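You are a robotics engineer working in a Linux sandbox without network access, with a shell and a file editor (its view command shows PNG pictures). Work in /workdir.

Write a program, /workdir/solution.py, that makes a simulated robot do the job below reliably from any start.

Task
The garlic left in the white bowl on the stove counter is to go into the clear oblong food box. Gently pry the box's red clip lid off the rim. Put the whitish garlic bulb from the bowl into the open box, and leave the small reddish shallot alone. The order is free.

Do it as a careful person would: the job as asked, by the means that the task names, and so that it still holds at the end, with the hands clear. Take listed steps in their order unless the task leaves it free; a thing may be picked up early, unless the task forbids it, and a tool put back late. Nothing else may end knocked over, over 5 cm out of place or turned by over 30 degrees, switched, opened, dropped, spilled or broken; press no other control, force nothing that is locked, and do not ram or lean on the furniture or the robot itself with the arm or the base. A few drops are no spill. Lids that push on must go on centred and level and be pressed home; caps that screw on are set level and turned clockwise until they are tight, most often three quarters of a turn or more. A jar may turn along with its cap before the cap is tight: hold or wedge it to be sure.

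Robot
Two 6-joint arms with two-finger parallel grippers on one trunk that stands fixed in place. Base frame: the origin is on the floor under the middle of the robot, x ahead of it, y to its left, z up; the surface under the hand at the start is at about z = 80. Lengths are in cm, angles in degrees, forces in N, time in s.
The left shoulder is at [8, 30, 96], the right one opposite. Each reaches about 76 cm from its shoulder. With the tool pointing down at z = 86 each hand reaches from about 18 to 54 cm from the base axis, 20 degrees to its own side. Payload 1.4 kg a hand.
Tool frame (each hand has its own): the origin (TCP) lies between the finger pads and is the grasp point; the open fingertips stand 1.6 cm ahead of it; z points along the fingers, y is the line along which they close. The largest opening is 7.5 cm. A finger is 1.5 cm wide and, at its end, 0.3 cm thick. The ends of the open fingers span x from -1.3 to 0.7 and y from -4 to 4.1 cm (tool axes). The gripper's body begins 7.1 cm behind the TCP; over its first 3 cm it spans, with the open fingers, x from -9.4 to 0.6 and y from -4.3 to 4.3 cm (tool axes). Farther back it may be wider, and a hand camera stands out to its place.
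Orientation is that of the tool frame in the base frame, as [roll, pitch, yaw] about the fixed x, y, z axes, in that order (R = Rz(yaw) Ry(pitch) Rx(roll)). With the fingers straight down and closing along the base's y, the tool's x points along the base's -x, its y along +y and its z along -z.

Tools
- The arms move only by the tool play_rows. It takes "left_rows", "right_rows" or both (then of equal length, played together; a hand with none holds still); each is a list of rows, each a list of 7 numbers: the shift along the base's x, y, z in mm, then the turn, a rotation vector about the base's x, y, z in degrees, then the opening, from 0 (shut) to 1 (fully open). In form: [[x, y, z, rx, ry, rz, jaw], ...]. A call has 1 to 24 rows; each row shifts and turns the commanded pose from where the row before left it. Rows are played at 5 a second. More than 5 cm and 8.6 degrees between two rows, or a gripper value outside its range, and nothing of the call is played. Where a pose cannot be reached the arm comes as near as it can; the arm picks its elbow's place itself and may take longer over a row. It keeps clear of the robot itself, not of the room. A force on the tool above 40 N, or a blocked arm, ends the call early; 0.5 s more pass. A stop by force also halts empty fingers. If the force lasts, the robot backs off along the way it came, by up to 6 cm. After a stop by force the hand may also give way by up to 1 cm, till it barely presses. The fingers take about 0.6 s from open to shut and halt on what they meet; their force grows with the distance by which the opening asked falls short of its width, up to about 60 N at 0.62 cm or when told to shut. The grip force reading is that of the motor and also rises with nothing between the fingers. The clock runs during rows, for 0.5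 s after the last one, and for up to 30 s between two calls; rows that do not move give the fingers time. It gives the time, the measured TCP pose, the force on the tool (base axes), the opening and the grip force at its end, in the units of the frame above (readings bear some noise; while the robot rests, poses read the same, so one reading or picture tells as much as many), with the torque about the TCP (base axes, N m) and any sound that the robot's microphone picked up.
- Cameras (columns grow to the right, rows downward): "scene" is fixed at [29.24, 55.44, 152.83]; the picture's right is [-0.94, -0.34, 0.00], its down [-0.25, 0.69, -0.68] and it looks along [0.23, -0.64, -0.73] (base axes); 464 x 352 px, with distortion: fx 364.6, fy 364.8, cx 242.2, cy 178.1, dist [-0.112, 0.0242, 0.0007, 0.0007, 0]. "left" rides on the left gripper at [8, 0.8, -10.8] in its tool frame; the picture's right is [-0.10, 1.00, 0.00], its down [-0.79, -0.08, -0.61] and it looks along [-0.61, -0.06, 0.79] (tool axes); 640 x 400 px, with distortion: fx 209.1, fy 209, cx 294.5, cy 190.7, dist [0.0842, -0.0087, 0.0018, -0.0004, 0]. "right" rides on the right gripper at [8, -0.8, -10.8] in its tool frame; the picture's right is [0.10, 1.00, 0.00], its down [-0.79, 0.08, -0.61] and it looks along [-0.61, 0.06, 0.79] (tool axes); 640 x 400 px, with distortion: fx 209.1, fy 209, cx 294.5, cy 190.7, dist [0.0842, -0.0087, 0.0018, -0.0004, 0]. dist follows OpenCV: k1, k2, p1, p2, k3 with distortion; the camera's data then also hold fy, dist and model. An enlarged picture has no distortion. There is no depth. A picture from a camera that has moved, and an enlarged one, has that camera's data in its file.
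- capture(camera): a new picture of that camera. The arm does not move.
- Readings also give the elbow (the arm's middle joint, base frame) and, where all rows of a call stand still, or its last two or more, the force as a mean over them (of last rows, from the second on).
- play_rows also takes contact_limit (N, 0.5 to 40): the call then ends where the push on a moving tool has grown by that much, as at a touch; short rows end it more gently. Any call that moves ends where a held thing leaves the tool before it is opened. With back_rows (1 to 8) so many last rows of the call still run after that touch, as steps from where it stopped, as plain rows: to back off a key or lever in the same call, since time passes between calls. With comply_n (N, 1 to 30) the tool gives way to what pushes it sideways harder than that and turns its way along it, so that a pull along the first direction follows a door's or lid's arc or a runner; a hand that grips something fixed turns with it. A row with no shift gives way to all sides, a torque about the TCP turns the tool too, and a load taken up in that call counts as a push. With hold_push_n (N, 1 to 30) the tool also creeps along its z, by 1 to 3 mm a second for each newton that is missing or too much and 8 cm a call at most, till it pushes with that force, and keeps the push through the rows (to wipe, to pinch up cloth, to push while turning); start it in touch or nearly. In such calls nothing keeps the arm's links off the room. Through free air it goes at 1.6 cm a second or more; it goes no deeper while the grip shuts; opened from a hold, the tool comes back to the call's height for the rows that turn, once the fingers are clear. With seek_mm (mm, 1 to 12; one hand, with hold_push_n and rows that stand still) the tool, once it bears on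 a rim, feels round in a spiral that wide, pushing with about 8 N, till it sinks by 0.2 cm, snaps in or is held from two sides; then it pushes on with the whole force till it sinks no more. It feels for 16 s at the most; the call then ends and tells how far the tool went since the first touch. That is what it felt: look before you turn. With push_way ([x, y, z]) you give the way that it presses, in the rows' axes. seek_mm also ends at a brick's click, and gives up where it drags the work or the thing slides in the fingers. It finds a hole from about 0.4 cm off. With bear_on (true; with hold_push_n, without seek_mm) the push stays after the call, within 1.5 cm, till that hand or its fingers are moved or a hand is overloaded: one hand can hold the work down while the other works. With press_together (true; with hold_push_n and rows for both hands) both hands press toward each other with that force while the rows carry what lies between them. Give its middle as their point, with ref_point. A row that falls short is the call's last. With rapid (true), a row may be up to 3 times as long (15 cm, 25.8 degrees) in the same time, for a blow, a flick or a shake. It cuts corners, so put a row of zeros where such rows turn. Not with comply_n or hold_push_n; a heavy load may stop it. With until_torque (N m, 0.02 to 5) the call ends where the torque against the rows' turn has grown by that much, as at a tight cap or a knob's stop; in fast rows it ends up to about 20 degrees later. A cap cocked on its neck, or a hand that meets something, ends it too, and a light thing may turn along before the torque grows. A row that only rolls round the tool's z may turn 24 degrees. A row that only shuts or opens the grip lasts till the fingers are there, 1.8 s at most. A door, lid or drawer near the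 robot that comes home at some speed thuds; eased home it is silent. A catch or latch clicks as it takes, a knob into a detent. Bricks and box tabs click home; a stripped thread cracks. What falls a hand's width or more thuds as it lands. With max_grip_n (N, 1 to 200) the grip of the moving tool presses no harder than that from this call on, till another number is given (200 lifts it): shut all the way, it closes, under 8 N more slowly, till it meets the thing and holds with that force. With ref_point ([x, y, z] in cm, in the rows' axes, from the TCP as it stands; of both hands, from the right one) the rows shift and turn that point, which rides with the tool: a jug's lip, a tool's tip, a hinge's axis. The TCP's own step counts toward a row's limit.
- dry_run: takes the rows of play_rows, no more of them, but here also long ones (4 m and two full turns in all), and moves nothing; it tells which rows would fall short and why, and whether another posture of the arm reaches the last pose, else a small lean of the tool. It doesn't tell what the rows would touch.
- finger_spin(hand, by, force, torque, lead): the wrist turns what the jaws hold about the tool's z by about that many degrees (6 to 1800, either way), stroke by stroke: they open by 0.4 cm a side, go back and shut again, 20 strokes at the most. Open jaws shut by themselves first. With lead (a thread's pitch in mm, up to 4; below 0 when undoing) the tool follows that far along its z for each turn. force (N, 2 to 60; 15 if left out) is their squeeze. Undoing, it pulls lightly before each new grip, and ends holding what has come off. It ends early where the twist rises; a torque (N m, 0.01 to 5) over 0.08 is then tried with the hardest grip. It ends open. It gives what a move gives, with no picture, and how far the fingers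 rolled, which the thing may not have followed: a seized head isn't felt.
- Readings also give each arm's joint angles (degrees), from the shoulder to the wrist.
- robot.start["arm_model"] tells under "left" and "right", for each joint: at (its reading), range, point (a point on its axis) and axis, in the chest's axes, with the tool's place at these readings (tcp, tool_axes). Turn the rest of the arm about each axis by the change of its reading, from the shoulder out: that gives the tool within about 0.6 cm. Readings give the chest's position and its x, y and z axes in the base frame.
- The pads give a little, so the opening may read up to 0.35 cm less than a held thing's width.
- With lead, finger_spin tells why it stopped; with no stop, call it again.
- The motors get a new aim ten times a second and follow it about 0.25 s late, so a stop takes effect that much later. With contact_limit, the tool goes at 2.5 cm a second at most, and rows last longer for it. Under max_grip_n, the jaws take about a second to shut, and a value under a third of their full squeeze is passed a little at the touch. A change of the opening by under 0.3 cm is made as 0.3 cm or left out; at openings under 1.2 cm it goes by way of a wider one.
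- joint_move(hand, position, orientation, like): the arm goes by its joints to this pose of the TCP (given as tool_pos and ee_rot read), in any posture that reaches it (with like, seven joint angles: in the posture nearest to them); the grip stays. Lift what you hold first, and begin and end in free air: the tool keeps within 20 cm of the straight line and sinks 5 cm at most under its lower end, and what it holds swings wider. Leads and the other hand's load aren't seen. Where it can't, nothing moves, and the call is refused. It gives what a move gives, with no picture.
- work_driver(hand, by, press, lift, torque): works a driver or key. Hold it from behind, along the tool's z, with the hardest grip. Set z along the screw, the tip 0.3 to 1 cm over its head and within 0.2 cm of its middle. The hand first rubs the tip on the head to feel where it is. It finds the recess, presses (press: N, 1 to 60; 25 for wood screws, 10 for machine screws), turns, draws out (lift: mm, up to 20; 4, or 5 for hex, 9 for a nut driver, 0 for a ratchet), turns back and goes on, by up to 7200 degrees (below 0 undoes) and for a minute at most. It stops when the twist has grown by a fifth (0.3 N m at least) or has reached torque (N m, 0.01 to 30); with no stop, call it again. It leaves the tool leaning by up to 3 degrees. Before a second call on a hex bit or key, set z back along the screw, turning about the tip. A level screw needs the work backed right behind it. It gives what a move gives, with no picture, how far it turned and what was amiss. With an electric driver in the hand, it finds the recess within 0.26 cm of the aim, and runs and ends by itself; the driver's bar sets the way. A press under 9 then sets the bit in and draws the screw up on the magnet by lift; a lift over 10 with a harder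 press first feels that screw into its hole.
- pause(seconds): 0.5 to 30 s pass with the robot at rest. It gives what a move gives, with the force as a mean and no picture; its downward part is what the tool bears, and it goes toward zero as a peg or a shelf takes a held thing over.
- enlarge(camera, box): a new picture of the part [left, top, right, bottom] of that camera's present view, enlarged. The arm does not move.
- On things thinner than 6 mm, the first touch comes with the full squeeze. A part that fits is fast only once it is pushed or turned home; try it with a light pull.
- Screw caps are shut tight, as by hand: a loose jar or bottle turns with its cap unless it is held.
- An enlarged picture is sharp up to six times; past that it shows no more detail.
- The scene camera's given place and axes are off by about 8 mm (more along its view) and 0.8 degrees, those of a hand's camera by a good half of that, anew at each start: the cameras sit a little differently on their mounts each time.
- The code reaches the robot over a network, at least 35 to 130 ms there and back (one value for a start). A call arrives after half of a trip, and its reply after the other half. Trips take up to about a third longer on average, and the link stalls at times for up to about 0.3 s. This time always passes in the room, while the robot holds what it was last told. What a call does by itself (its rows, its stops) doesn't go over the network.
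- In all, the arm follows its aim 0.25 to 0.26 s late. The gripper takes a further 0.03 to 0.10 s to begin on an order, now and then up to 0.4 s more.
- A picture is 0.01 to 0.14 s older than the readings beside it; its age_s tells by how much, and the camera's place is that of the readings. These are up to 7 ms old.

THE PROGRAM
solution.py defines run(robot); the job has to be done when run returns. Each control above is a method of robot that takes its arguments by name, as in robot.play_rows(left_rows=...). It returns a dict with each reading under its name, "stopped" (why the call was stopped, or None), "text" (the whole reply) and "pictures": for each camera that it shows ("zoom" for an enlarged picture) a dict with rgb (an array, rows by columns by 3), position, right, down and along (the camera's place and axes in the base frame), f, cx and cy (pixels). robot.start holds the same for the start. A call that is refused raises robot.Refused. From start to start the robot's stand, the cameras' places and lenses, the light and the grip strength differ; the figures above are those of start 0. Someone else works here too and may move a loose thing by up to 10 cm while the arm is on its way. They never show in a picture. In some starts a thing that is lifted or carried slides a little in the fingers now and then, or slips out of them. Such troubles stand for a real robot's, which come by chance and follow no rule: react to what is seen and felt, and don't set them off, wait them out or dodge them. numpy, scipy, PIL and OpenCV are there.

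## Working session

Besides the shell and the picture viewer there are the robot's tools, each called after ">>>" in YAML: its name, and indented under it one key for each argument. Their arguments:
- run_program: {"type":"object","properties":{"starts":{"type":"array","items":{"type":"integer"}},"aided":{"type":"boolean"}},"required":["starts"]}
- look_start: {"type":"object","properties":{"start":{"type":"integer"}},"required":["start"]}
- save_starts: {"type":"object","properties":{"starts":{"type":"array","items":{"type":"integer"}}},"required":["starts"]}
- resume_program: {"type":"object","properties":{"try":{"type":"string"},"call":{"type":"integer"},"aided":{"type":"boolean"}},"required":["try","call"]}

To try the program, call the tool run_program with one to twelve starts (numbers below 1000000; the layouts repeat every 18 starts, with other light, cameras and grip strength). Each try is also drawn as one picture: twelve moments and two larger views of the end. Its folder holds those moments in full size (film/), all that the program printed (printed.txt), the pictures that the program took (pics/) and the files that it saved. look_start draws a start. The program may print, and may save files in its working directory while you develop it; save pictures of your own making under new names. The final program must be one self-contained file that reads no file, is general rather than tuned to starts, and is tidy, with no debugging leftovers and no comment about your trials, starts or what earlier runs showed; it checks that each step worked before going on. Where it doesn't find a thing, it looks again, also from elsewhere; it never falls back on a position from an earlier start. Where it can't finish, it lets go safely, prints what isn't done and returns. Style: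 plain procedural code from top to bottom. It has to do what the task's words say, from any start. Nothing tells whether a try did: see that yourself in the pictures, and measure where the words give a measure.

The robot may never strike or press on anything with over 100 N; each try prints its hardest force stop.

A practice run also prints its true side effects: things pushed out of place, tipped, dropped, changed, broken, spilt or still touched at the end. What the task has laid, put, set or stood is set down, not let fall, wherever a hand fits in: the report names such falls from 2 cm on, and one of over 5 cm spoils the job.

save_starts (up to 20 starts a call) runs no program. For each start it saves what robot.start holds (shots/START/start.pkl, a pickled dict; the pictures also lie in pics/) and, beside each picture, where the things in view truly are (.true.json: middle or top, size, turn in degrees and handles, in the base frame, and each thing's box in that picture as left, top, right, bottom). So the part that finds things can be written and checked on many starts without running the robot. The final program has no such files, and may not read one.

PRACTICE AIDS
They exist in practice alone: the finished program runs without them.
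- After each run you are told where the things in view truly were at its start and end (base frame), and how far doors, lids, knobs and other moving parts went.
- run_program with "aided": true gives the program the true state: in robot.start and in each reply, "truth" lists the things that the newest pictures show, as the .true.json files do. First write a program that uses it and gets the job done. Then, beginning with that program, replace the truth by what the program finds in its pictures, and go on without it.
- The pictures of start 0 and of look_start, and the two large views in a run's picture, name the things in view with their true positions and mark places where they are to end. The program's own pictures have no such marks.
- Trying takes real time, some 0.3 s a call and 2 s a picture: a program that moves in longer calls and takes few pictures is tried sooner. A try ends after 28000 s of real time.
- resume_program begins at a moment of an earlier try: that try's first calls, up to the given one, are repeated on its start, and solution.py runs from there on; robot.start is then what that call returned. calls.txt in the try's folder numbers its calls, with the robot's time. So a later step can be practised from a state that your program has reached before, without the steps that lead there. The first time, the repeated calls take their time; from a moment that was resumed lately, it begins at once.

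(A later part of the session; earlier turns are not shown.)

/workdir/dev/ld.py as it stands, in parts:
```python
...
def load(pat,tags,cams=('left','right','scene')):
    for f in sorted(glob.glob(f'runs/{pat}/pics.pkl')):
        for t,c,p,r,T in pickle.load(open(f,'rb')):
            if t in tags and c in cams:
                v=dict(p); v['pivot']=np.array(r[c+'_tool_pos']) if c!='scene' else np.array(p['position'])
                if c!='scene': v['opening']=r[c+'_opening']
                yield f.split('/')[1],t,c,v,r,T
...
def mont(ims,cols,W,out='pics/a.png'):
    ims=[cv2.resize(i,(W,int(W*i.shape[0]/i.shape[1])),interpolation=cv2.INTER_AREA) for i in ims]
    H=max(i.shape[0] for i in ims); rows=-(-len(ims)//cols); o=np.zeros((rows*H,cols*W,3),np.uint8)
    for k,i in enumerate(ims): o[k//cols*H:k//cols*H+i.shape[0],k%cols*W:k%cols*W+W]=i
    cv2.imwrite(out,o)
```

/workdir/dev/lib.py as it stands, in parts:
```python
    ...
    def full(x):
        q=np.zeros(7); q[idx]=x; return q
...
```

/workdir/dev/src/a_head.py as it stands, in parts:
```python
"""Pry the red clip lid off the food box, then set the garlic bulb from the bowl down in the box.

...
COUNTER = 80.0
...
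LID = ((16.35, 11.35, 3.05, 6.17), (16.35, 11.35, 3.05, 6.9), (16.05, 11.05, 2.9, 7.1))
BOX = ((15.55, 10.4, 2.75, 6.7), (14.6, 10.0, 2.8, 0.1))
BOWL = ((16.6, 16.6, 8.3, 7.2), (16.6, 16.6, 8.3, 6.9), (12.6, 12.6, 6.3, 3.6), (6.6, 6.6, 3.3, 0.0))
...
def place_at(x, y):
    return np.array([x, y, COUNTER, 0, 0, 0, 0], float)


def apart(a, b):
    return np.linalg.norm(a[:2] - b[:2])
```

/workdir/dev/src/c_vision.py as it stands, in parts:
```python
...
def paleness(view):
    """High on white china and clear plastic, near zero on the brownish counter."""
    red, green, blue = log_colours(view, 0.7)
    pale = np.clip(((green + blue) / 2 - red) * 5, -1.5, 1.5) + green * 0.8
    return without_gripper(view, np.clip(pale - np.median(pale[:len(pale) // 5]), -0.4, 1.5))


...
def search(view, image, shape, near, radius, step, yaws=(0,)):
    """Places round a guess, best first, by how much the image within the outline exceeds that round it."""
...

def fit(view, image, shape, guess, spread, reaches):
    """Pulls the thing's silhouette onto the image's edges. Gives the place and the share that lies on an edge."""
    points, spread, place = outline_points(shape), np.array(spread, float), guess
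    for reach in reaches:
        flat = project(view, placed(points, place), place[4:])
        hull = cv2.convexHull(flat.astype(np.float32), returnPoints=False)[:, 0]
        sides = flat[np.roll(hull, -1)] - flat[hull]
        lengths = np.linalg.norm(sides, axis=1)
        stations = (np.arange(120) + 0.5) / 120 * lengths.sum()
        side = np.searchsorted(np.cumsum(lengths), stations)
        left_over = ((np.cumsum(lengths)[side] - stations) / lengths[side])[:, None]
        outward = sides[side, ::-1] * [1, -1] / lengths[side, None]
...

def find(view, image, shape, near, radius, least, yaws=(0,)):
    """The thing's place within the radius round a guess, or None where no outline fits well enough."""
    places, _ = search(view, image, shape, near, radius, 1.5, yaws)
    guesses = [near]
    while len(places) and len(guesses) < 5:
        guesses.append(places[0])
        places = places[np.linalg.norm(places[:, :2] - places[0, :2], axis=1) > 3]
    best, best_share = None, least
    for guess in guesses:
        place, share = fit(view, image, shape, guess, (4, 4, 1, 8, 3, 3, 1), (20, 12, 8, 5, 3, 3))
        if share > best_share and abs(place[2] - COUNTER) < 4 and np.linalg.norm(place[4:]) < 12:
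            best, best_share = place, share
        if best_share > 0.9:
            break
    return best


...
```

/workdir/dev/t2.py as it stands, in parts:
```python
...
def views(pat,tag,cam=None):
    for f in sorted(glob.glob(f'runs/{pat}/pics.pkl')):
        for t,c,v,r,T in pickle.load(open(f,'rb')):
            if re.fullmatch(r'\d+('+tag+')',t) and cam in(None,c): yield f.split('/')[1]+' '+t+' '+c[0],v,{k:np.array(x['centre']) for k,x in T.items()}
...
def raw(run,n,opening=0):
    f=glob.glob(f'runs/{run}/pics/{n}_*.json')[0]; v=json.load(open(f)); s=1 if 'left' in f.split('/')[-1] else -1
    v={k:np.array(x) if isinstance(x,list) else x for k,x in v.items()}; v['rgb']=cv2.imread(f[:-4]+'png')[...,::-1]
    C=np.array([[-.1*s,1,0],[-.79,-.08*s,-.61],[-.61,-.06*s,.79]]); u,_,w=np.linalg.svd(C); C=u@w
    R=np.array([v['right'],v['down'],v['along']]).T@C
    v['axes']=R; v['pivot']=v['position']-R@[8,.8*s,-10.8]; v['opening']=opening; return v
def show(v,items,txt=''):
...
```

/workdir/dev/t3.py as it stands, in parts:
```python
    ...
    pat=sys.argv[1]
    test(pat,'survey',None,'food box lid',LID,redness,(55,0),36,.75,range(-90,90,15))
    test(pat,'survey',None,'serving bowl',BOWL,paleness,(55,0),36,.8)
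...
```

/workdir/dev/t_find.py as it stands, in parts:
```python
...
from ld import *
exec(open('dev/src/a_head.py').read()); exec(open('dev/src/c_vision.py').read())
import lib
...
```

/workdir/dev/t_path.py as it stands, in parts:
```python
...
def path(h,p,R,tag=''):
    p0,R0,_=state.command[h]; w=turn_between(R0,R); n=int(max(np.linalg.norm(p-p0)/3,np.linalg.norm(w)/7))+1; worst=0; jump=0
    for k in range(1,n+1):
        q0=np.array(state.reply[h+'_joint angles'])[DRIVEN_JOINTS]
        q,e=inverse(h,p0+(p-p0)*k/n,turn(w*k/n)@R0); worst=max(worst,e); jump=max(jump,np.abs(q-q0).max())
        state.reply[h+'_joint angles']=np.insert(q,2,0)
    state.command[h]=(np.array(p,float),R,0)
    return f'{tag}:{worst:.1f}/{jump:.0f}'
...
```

View /workdir/pics/a.png

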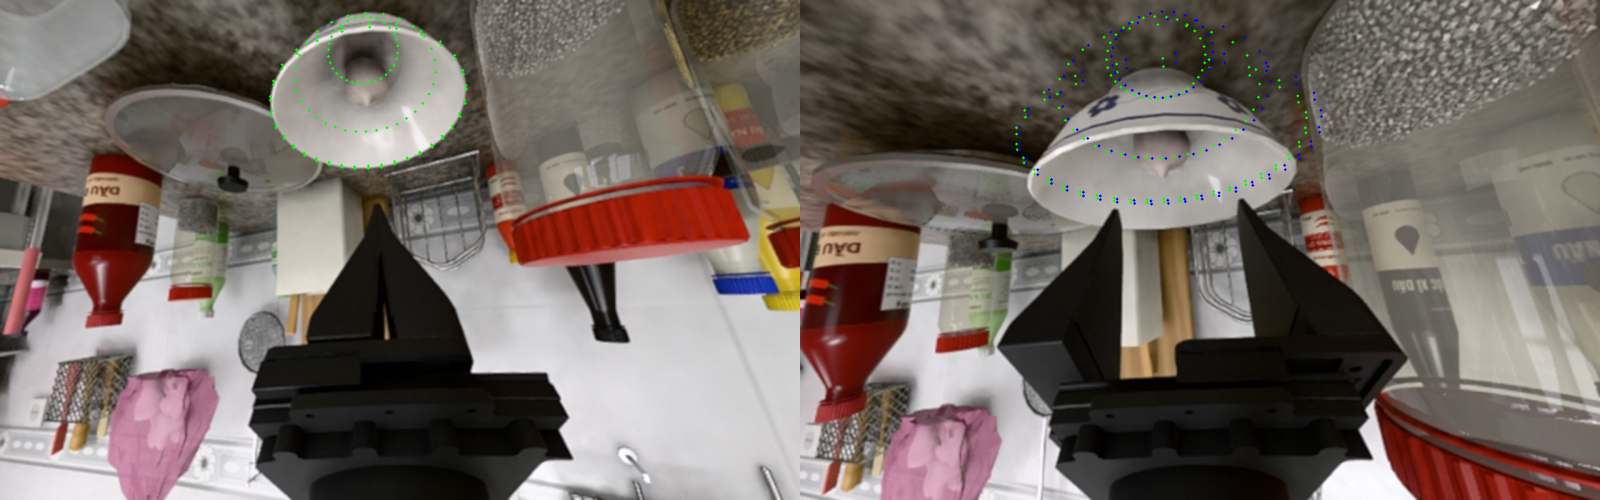

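```bash
cd /workdir && cat > dev/t5.py <<'E'
import sys; sys.path.insert(0,'dev')
from t2 import *
ims=[]
def dip(v): return round(np.degrees(np.arcsin(-v['axes'][2,2])),1)
for a,o in(('054',0),('056',0),('059',6.4),('069',6.4),('078',6.4)):
    v=raw('025_start24',a,o); p=find(v,paleness(v),BOWL,place_at(68.5,11.4),14,.3); q,s=fit(v,paleness(v),BOWL,p,(4,4,3,1,6,6,1),(5,3,3,3)); print(a,p,q,round(s,2),v['pivot'],dip(v),v['age_s']); ims.append(show(v,[(BOWL,q)]))
mont(ims[1:3],2,800)
for n,v,T in views('02[234]*','sight_bowl|grip_garlic','left'):
    if not n.split()[1][:2].strip('sg') in('7','8','9','10'): continue
    p=find(v,paleness(v),BOWL,place_at(*T['serving bowl'][:2]),6,.3)
    if p is None: print(n,None); continue
    q,s=fit(v,paleness(v),BOWL,p,(4,4,3,1,6,6,1),(5,3,3,3))
    print(n,q[[0,1,2,4,5]]-np.r_[T['serving bowl'][:2],80,0,0],round(s,2),v['pivot'],round(np.degrees(np.arcsin(-v['along'][2]))+37.7))
E
python dev/t5.py
```

```text
054 [67.9 12.9 79.2 -0.7 -0.5 -3.7 -0. ] [68.  12.9 79.1 -0.8 -0.3 -3.6  0.1] 0.97 [ 47.7  17.3 101.5] 45.3 0.037
056 [67.7 13.  77.5  1.6 -1.4 -6.8 -0. ] [67.7 13.  77.4  1.6 -1.4 -6.8 -0. ] 1.0 [59.8 14.8 97.1] 57.5 0.052
059 [68.6 12.5 79.2  3.2 -0.8 -4.8 -0. ] [68.6 12.5 79.2  3.3 -1.  -4.9 -0.1] 0.92 [64.5 14.  89.7] 52.4 0.054
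069 [68.6 12.3 79.2  1.9 -1.  -4.9 -0. ] [68.6 12.3 79.3  1.8 -1.1 -5.1 -0. ] 0.95 [64.3 13.7 89.8] 54.0 0.047
078 [68.6 12.4 79.3  0.1 -0.9 -5.  -0. ] [68.6 12.3 79.3  0.3 -0.9 -5.  -0.3] 0.9 [64.1 13.8 89.8] 54.2 0.053
022_start0 7sight_bowl l [-1.  -0.3 -0.2 -0.5 -1.9] 0.98 [ 47.6  16.7 101.5] 46
022_start0 8sight_bowl l [-0.4  0.4 -0.2  0.1 -2.5] 0.99 [58.5 13.6 98.2] 54
022_start0 9grip_garlic l [-0.   0.5 -0.6 -0.1 -2.9] 0.95 [65.9 12.5 91.3] 48
022_start1 7sight_bowl l [-0.  -0.3 -0.5 -2.6 -1.6] 0.94 [ 44.7  13.2 101.5] 46
022_start1 8sight_bowl l [ 0.3 -0.  -0.6 -2.4 -1.6] 1.0 [55.9  9.1 97.8] 57
022_start1 9grip_garlic l [ 0.7 -0.  -0.7 -3.  -2.9] 0.98 [61.9  7.3 90.5] 54
022_start4 7sight_bowl l [ 0.3 -1.   0.2 -1.1 -0.1] 0.95 [ 42.7  14.3 102.1] 45
022_start4 8sight_bowl l [ 0.8 -0.5 -0.1 -0.7 -0.3] 1.0 [56.1  8.8 98.6] 56
022_start4 9grip_garlic l [ 1.1 -0.3 -0.3 -0.8 -0.6] 0.96 [62.4  7.  91.2] 52
022_start5 8sight_bowl l [-1.2 -0.3  1.2 -0.2  0.9] 0.97 [ 48.9  12.7 101.8] 46
022_start5 9sight_bowl l [-0.7  0.   1.2  0.1  0.8] 1.0 [58.4  9.2 99.6] 53
022_start5 10grip_garlic l [-0.4  0.1  1.  -0.5 -0.4] 0.92 [65.7  7.4 92.5] 45
022_start7 7sight_bowl l [-0.3 -0.9  0.9  0.2  2.2] 0.98 [ 44.8  13.7 101.3] 46
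022_start7 8sight_bowl l [ 0.2 -0.8  0.5  0.6  2.1] 1.0 [55.8  8.9 99.1] 56
022_start7 9grip_garlic l [ 0.5 -0.8  0.4  0.1  0.9] 0.98 [61.1  6.7 92. ] 54
022_start8 7sight_bowl l [-1.7  0.7  0.7  2.3 -0.3] 0.95 [ 46.3  14.7 102. ] 45
022_start8 8sight_bowl l [-1.3  0.5  0.9  2.1 -0.4] 1.0 [57.9 10.4 99.1] 53
022_start8 9grip_garlic l [-1.2  0.5  0.5  2.3  0. ] 0.85 [65.5  7.5 92.3] 45
023_start17 7sight_bowl l [-1.  -0.9  0.5 -1.9 -0.6] 0.94 [ 46.8  14.8 101.5] 46
023_start17 8sight_bowl l [-0.5 -0.6  0.5 -1.6 -0.9] 1.0 [58.5  9.3 98.8] 54
023_start17 9grip_garlic l [-0.1 -0.1  0.2 -2.  -0.3] 0.87 [65.   7.2 93. ] 45
023_start2 7sight_bowl l [-0.5  0.2  0.5  4.4 -2.3] 0.94 [ 48.3  13.9 101.7] 46
023_start2 8sight_bowl l [-0.1  0.7  0.2  4.7 -2.3] 1.0 [59.  10.  98.9] 53
023_start2 9grip_garlic l [-0.   0.7  0.1  4.5 -3.1] 0.88 [64.5  8.5 91.7] 47
023_start5 7sight_bowl l [-1.2 -0.2  1.1  0.1  1. ] 0.98 [ 49.   12.8 101.7] 46
023_start5 8sight_bowl l [-0.7  0.1  1.2  0.   0.6] 0.99 [58.5  9.4 99.4] 53
023_start5 9grip_garlic l [-0.5  0.2  1.  -0.3  0.1] 0.97 [64.4  7.8 93.6] 45
024_start19 7sight_bowl l [-0.5  0.1 -0.3 -2.7 -1.8] 0.97 [ 43.4  14.  101.7] 46
024_start19 8sight_bowl l [-0.1  0.4 -0.3 -2.2 -1.9] 1.0 [55.5  9.6 98. ] 57
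024_start19 9grip_garlic l [ 0.1  0.4 -0.2 -2.7 -3.1] 1.0 [59.5  8.2 91.2] 59
024_start20 7sight_bowl l [-1.5  0.5  0.5  4.7 -2. ] 0.98 [ 48.6  13.4 101.3] 46
024_start20 8sight_bowl l [-0.9  0.8  0.6  4.5 -2.7] 1.0 [57.8  9.8 98.8] 53
024_start20 9grip_garlic l [-0.7  0.9  0.4  4.4 -3.4] 0.94 [64.3  8.6 92.4] 47
024_start21 7sight_bowl l [-1.5 -1.1  2.7  2.7  4.2] 0.95 [ 48.   16.6 102.2] 46
024_start21 8sight_bowl l [-0.3 -1.3  3.9  3.4  6.1] 1.0 [ 58.1  13.2 101.3] 53
024_start21 9grip_garlic l [-0.1 -0.9  3.3  2.9  4.3] 0.97 [64.5 11.3 95.9] 48
024_start22 7sight_bowl l [-1.  -0.2  0.1 -1.3  0.1] 0.97 [ 43.5  14.9 100.9] 46
024_start22 8sight_bowl l [-0.6 -0.1  0.3 -1.  -0.4] 0.99 [55.1  9.4 98.1] 57
024_start22 9grip_garlic l [-0.4  0.   0.2 -1.4 -1.5] 1.0 [58.7  8.1 92.3] 57
024_start22 10sight_bowl l [-1.  -0.1  0.1 -1.1  0.1] 1.0 [ 44.2  14.2 102. ] 45
024_start23 7sight_bowl l [-0.9 -0.3  0.7 -0.3  1. ] 0.98 [ 49.7  12.9 101.2] 46
024_start23 8sight_bowl l [-0.5 -0.1  0.5  0.2  0.8] 0.99 [59.   9.5 99.2] 53
024_start23 9grip_garlic l [-0.3  0.1  0.4 -0.5 -0.4] 0.93 [64.2  7.6 92.4] 47
```

View /workdir/pics/a.png

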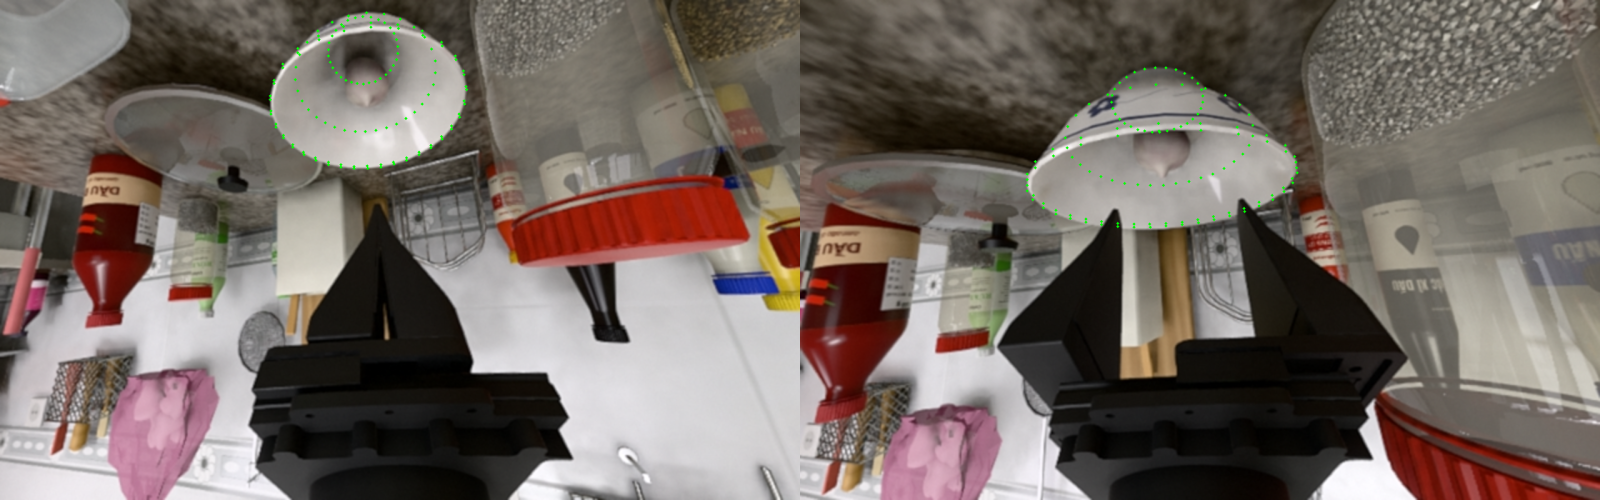

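```bash
cd /workdir && for d in runs/02[1234]*; do echo "$(basename $d) $(grep -h '^  fit' $d/log.txt | head -4 | sed -E 's/  fit ([a-z ]+) \[.*\] d /\1/; s/food box lid/L/; s/serving bowl/W/; s/food box/B/; s/ +/ /g' | tr '\n' '|')"; done; grep -n "" runs/024_start23/log.txt | sed -E 's/ B\[.* G/ G/' | cut -c1-150 | sed -n '58,130p'
```

```text
021_start3 L[-0.2 0.3 0. ] 0.96|L[-0.1 -0.2 -0.7] 1.0|W[ 0.6 0.3 -0.5] 0.97|
022_start0 L[ 0.2 0.4 -0.2] 1.0|L[ 0.2 -0.3 -0. ] 0.97|W[ 0.4 0.1 -0.4] 0.99|
022_start1 L[ 0.1 0.4 -0. ] 0.97|L[ 0.1 -0.4 0. ] 1.0|W[ 0.3 -0. -0.1] 0.97|
022_start4 L[ 0.2 0.3 -0.2] 1.0|L[ 0. -0.5 -0. ] 0.97|W[ 0.3 0.1 -0.2] 0.99|
022_start5 L[-0.1 0.1 -0.6] 0.99|L[ 0.2 -0.2 -0.3] 1.0|W[ 0.3 0.1 -0.1] 0.94|W[ 0.2 0.2 -0.2] 0.89|
022_start7 L[ 0.1 0.3 -0. ] 0.98|L[ 0.1 -0.3 -0. ] 0.98|W[ 0.3 0.1 -0.1] 0.97|
022_start8 L[ 0.2 0.5 -0. ] 1.0|L[ 0. -0.1 -0.1] 0.97|W[ 0.2 -0. -0.4] 0.9|
023_start17 L[0. 0.4 0. ] 1.0|L[ 0.2 -0.2 -0.1] 0.98|W[ 0.4 0.5 -0.3] 0.88|B[0.7 0.1 0. ] 0.84|
023_start2 L[ 0.1 0.4 -0.1] 1.0|L[-0.1 -0. -0.2] 0.97|W[ 0.1 -0. -0.1] 0.91|B[ 0.4 -0.2 -0.3] 0.64|
023_start5 L[-0.1 0.1 -0.6] 0.99|L[ 0.1 -0.3 -0.5] 1.0|W[ 0.1 0.1 -0.2] 0.97|B[-0. 0.2 -0.2] 0.73|
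024_start18 L[ 0.2 0.4 -0.3] 1.0|L[ 0.3 -0.3 -0.1] 0.98|
024_start19 L[0.2 0.2 0. ] 1.0|L[ 0.3 -0.5 -0. ] 1.0|W[ 0.2 -0. -0. ] 1.0|B[0.2 0.4 0.3] 0.81|
024_start20 L[ 0.1 0.4 -0.1] 1.0|L[-0.1 -0.2 -0.3] 0.98|W[ 0.2 0. -0.2] 0.94|B[ 0.2 -0.6 -0.5] 0.74|
024_start21 L[-0.3 0.3 -0.3] 1.0|L[-0.1 0. -0.6] 1.0|W[ 0.2 0.3 -0.6] 0.98|
024_start22 L[ 0.2 0.3 -0.3] 0.99|L[ 0.1 -0.3 -0.1] 1.0|W[ 0.2 0.2 -0.1] 1.0|W[ 0.3 0.3 -0.1] 1.0|
024_start23 L[-0. 0.2 -0.1] 1.0|L[ 0.1 -0.2 -0.3] 0.98|W[ 0.2 0.2 -0.1] 0.99|W[ 0.4 0.4 -0.2] 0.95|
58:look 9grip_garlic left
59:  fit serving bowl [-0.3  0.1  0.4  0.3 -0.3  0.   0.1] d [ 0.2  0.2 -0.1] 0.99
60:62.6 grip_garlic l[68.   6.3 84.1] o6.4 F[-12.5   4.1   1. ]  G[68.4  6.4 83.5] 
61:66.0 grip_garlic l[68.3  6.2 83.5] o4.06 F[ 4.  -1.8  0.7]  G[68.5  6.1 83.5] 
62:68.0 grip_garlic l[64.   7.7 90.8] o4.06 F[-0.6  1.  -3.5]  G[64.3  7.7 90.7] 
63:69.0 sight_box l[61.   7.  91.4] o4.06 F[12.4 -4.5  0.6]  G[61.4  7.1 91.4] 
64:70.4 sight_box l[60.9  7.  91.4] o5.96 F[ 4.8 -1.9  0.3]  G[71.1  5.5 83.5] 
65:72.0 sight_box l[61.   6.9 91.7] o0.0 F[ 6.8 -2.3  0.4]  G[71.1  5.5 83.5] 
66:75.0 park l[38.3 29.7 99.8] o0.0 F[-0.3 -1.5 -0.9]  G[71.1  5.5 83.5] 
67:77.0 inspect_box r[ 47.9 -12.   99.8] o2.27 F[-9.6 -5.6 -5.4]  G[71.1  5.5 83.5] 
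68:look 10inspect_box right
69:  find food box [-0.2 -0.3 -0.2  2.6 -2.2 -0.7 -0. ] [0.97]
70:79.2 park r[ 38.5 -29.7  99.6] o2.27 F[5.4 0.2 2.4]  G[71.1  5.5 83.5] 
71:  garlic [-23.2 -21.5] from centre [-3.  -5.7] 0.07
72:80.0 sight_bowl l[38.3 29.7 99.8] o0.0 F[ 1.9 -0.5  1.2]  G[71.1  5.5 83.5] 
73:82.0 sight_bowl l[ 48.6  13.9 103.1] o0.0 F[-1.4  1.3  2.1]  G[71.1  5.5 83.5] 
74:look 11sight_bowl left
75:  find serving bowl [-0.9 -0.2  0.6 -0.3 -0.1  1.   0. ] [0.98]
76:83.7 sight_bowl l[58.7 10.  99. ] o0.0 F[-11.6   5.   -5.3]  G[71.1  5.5 83.5] 
77:look 12sight_bowl left
78:  find serving bowl [-0.6 -0.2  0.6  0.2  0.1  0.8  0. ] [1.0]
79:  garlic [ 0.  -0.2] from centre [ 3.3 -0.9] 0.19
80:85.5 search_counter l[ 47.3   4.2 100.9] o0.0 F[10.  -6.5  5.1]  G[71.1  5.5 83.5] 
81:look 13search_counter left
82:  garlic [-19.4 -27.6] from centre [ -2.6 -22.1] 0.43
83:87.8 search_counter l[ 44.1 -12.9  97.7] o0.0 F[-7.1  8.5 -2.8]  G[71.1  5.5 83.5] 
84:look 14search_counter left
85:  garlic [-17.9 -26.7] from centre [1.5 0.9] 0.12
86:91.5 park l[38.  29.8 99.7] o0.0 F[ 0.8 -0.7 -0.8]  G[71.1  5.5 83.5] 
87:93.7 search_counter r[ 48.9  -8.9 101. ] o2.27 F[-10.9  -6.2  -5.8]  G[71.1  5.5 83.5] 
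88:look 15search_counter right
89:  garlic [-6.3 -0.8] from centre [8.4 9.8] 0.25
90:96.1 park r[ 38.4 -29.8  99.8] o2.27 F[ 4.7 -0.3  2.3]  G[71.1  5.5 83.5] 
91:96.9 park l[38.  29.8 99.7] o0.0 F[-1.1 -0.6 -1.7]  G[71.1  5.5 83.5] 
92:99.1 search_counter l[ 38.1   8.7 101.6] o0.0 F[-5.5  4.4 -4.6]  G[71.1  5.5 83.5] 
93:look 16search_counter left
94:  garlic [-19.9 -17.8] from centre [  5.9 -16.2] 0.38
95:101.2 search_counter l[45.7 -6.9 98.1] o0.0 F[ 0.6 -0.3  0.7]  G[71.1  5.5 83.5] 
96:look 17search_counter left
97:  garlic [-23.8 -13.3] from centre [-3.9  4.5] 0.09
98:104.5 park l[38.4 29.8 99.5] o0.0 F[ 0.1 -0.6 -1.3]  G[71.1  5.5 83.5] 
99:106.0 search_counter r[ 37.4 -20.7 100.8] o2.27 F[5.7 1.3 3. ]  G[71.1  5.5 83.5] 
100:look 18search_counter right
101:  garlic [-12.1 -32.6] from centre [13.6 -9.1] 0.15
102:107.5 park r[ 37.8 -30.  100. ] o2.27 F[-4.2  0.8 -2.7]  G[71.1  5.5 83.5] 
103:108.3 park l[38.4 29.8 99.5] o0.0 F[ 2.7 -0.3  1.3]  G[71.1  5.5 83.5] 
104:109.1 park l[38.3 29.8 99.5] o0.0 F[ 3.2 -0.2  0.4]  G[71.1  5.5 83.5] 
105:111.2 inspect_box r[ 48.  -12.1  99.9] o2.27 F[4.7 2.  2.7]  G[71.1  5.5 83.5] 
106:look 19inspect_box right
107:  find food box [-0.2 -0.3 -0.2  2.8 -2.2 -0.5 -0. ] [0.97]
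108:113.4 park r[ 38.3 -30.3  99.6] o2.27 F[7.3 0.4 2.5]  G[71.1  5.5 83.5] 
109:  garlic [-23.2 -21.5] from centre [-3.  -5.7] 0.08
110:114.2 sight_bowl l[38.3 29.8 99.5] o0.0 F[ 2.8 -0.7  0.3]  G[71.1  5.5 83.5] 
111:116.2 sight_bowl l[ 48.6  13.6 103.1] o0.0 F[1.1 0.7 1.7]  G[71.1  5.5 83.5] 
112:look 20sight_bowl left
113:  find serving bowl [-0.9 -0.2  0.7 -1.  -0.1  0.9  0. ] [0.99]
114:117.8 sight_bowl l[58.6  9.5 99.2] o0.0 F[-14.2   5.9  -5.5]  G[71.1  5.5 83.5] 
115:look 21sight_bowl left
116:  find serving bowl [-0.5 -0.2  0.5  0.6  0.2  1.   0. ] [1.0]
117:  garlic [ 0.1 -0.2] from centre [ 3.3 -0.9] 0.21
118:119.6 grip_garlic l[67.1  6.5 93.4] o6.4 F[-13.5   5.6  -2.4]  G[71.1  5.5 83.5] 
119:120.5 grip_garlic l[67.5  6.7 92.7] o6.4 F[-12.4   5.2  -1.6]  G[71.1  5.5 83.5] 
120:look 22grip_garlic left
121:  fit serving bowl [-0.2  0.2  0.3  0.4 -0.1  1.2  0.2] d [ 0.4  0.4 -0.2] 0.95
122:123.8 grip_garlic l[71.7  5.2 84.6] o6.4 F[-10.7   3.5   3.9]  G[71.7  5.3 83.5] 
123:127.2 grip_garlic l[71.9  5.2 84.1] o4.12 F[-0.9  0.   2.3]  G[71.7  5.2 83.5] 
124:129.5 grip_garlic l[67.1  6.8 91.5] o4.12 F[-13.3   5.   -2.1]  G[67.   7.  90.9] 
125:132.5 sight_box l[45.3  2.6 92.1] o4.12 F[ 6.8 -3.2  0.2]  G[45.3  3.1 91.5] 
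126:look 23sight_box left
127:  find food box [-0.5 -0.2  0.4  4.   1.   1.7 -0. ] [0.9]
128:135.0 set_garlic_down l[ 51.2 -10.   92.2] o4.12 F[-9.8 11.  -3.2]  G[51.2 -9.6 91.7] 
129:look 24set_garlic_down left
130:  fit food box [-0.4 -0.3  0.4  3.3  0.8  1.1  0. ] d [ 0.1 -0.1 -0. ] 0.83
```

```bash
cd /workdir && cp -r dev/src dev/src_v1 && python - <<'E'
import re
def sub(path, old, new):
    s=open(path).read(); assert s.count(old)==1,(path,old,s.count(old)); open(path,'w').write(s.replace(old,new))
C='dev/src/c_vision.py'; D='dev/src/d_steps.py'
sub(C,'''def fit(view, image, shape, guess, spread, reaches):''','''def fit(view, image, shape, guess, spread):''')
sub(C,'''    for reach in reaches:''','''    for reach in (20, 12, 8, 5, 3, 3):''')
sub(C,'''def find(view, image, shape, near, radius, least, yaws=(0,)):
    """The thing's place within the radius round a guess, or None where no outline fits well enough."""
    places, _ = search(view, image, shape, near, radius, 1.5, yaws)
    guesses = [near]
    while len(places) and len(guesses) < 5:
        guesses.append(places[0])
        places = places[np.linalg.norm(places[:, :2] - places[0, :2], axis=1) > 3]
    best, best_share = None, least
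    for guess in guesses:
        place, share = fit(view, image, shape, guess, (4, 4, 1, 8, 3, 3, 1), (20, 12, 8, 5, 3, 3))
        if share > best_share and abs(place[2] - COUNTER) < 4 and np.linalg.norm(place[4:]) < 12:
            best, best_share = place, share
        if best_share > 0.9:
            break
    return best
''','''def best_fit(view, image, shape, guesses, spread, least):
    """The best plausible place that the guesses lead to, or None where less than the least share fits."""
    best, best_share = None, least
    for guess in guesses:
        place, share = fit(view, image, shape, guess, spread)
        plausible = abs(place[2] - COUNTER) < 6.5 and np.linalg.norm(place[4:]) < (25 if shape is LID else 14)
        if plausible and share > best_share:
            best, best_share = place, share
        if best_share > 0.9:
            break
    return best


def find(view, image, shape, near, radius, least, yaws=(0,)):
    """The thing's place within the radius round a guess, or None."""
    places, _ = search(view, image, shape, near, radius, 1.5, yaws)
    guesses = [near]
    while len(places) and len(guesses) < 5:
        guesses.append(places[0])
        places = places[np.linalg.norm(places[:, :2] - places[0, :2], axis=1) > 3]
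    guesses += [raised(guesses[1], 2.5), raised(guesses[1], -2.5)]
    return best_fit(view, image, shape, guesses, (4, 4, 1, 8, 3, 3, 1), least)


def refit(view, image, shape, place, spread, least):
    """A known thing's place from a new pose, in which the arm errs differently, or None if it is no longer there."""
    seen = best_fit(view, image, shape, [raised(place, height) for height in (0, 1.5, -1.5)], spread, least)
    return None if seen is None or apart(seen, place) > 3 else seen
''')
sub('dev/src/a_head.py','''def apart(a, b):''','''def raised(place, height):
    return place + np.r_[0, 0, height, 0, 0, 0, 0]


def apart(a, b):''')
E
cat > dev/t6.py <<'E'
import sys; sys.path.insert(0,'dev')
from t2 import *
rng=np.random.default_rng(0)
for tag,name,shape,feat,spread,least in(('reach_lid_end','food box lid',LID,redness,(.3,.3,.5,.3,1,1,1),.6),('grip_garlic','serving bowl',BOWL,paleness,(1,1,1,1,2,2,1),.6),('set_garlic_down','food box',BOX,paleness,(1.5,1.5,.5,4,1,1,1),.5)):
    errs=[]; t0=time.time(); k=0
    for f in sorted(glob.glob('runs/02[1234]*/pics.pkl')):
        P=pickle.load(open(f,'rb'))
        for i,(t,c,v,r,T) in enumerate(P):
            if not re.fullmatch(r'\d+'+tag,t): continue
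            pv=P[i-1][2]; g=place_at(*T[name]['centre'][:2])
            prev=find(pv,feat(pv),shape,g,4,.6,(-15,0,15) if shape!=BOWL else (0,))
            if prev is None: continue
            im=feat(v); base=refit(v,im,shape,prev,spread,least)
            if base is None: print('none',f,t); continue
            for dz in(-2,-1,1,2):
                g=raised(prev,dz)+np.r_[rng.normal(0,.5,2),0,0,rng.normal(0,1,2),0]
                q=refit(v,im,shape,g,spread,least); k+=1
                errs.append(np.full(3,9.) if q is None else (q-base)[:3])
    e=np.abs(errs); print(tag,len(e),'fail',(e[:,0]==9).sum(),'p50',np.percentile(e,50,0).round(2).tolist(),'p95',np.percentile(e,95,0).round(2).tolist(),'max',e[e[:,0]<9].max(0),round((time.time()-t0)/k,2))
v=raw('025_start24','056'); p=find(v,paleness(v),BOWL,place_at(68.5,11.4),14,.75); v=raw('025_start24','059',6.4); print(p,refit(v,paleness(v),BOWL,p,(1,1,1,1,2,2,1),.6))
E
python dev/t6.py
```

```text
reach_lid_end 128 fail 0 p50 [0.17, 0.2, 0.01] p95 [0.44, 0.63, 0.03] max [0.7 1.1 0.1] 0.08
grip_garlic 80 fail 0 p50 [0.01, 0.01, 0.01] p95 [0.03, 0.03, 0.04] max [0.2 0.1 0.5] 0.14
set_garlic_down 24 fail 0 p50 [0.02, 0.02, 0.02] p95 [0.33, 0.14, 0.08] max [0.4 0.2 0.1] 0.27
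[67.7 13.  77.5  1.6 -1.4 -6.8 -0. ] [68.6 12.5 79.2  1.7 -0.9 -5.  -0.2]
```

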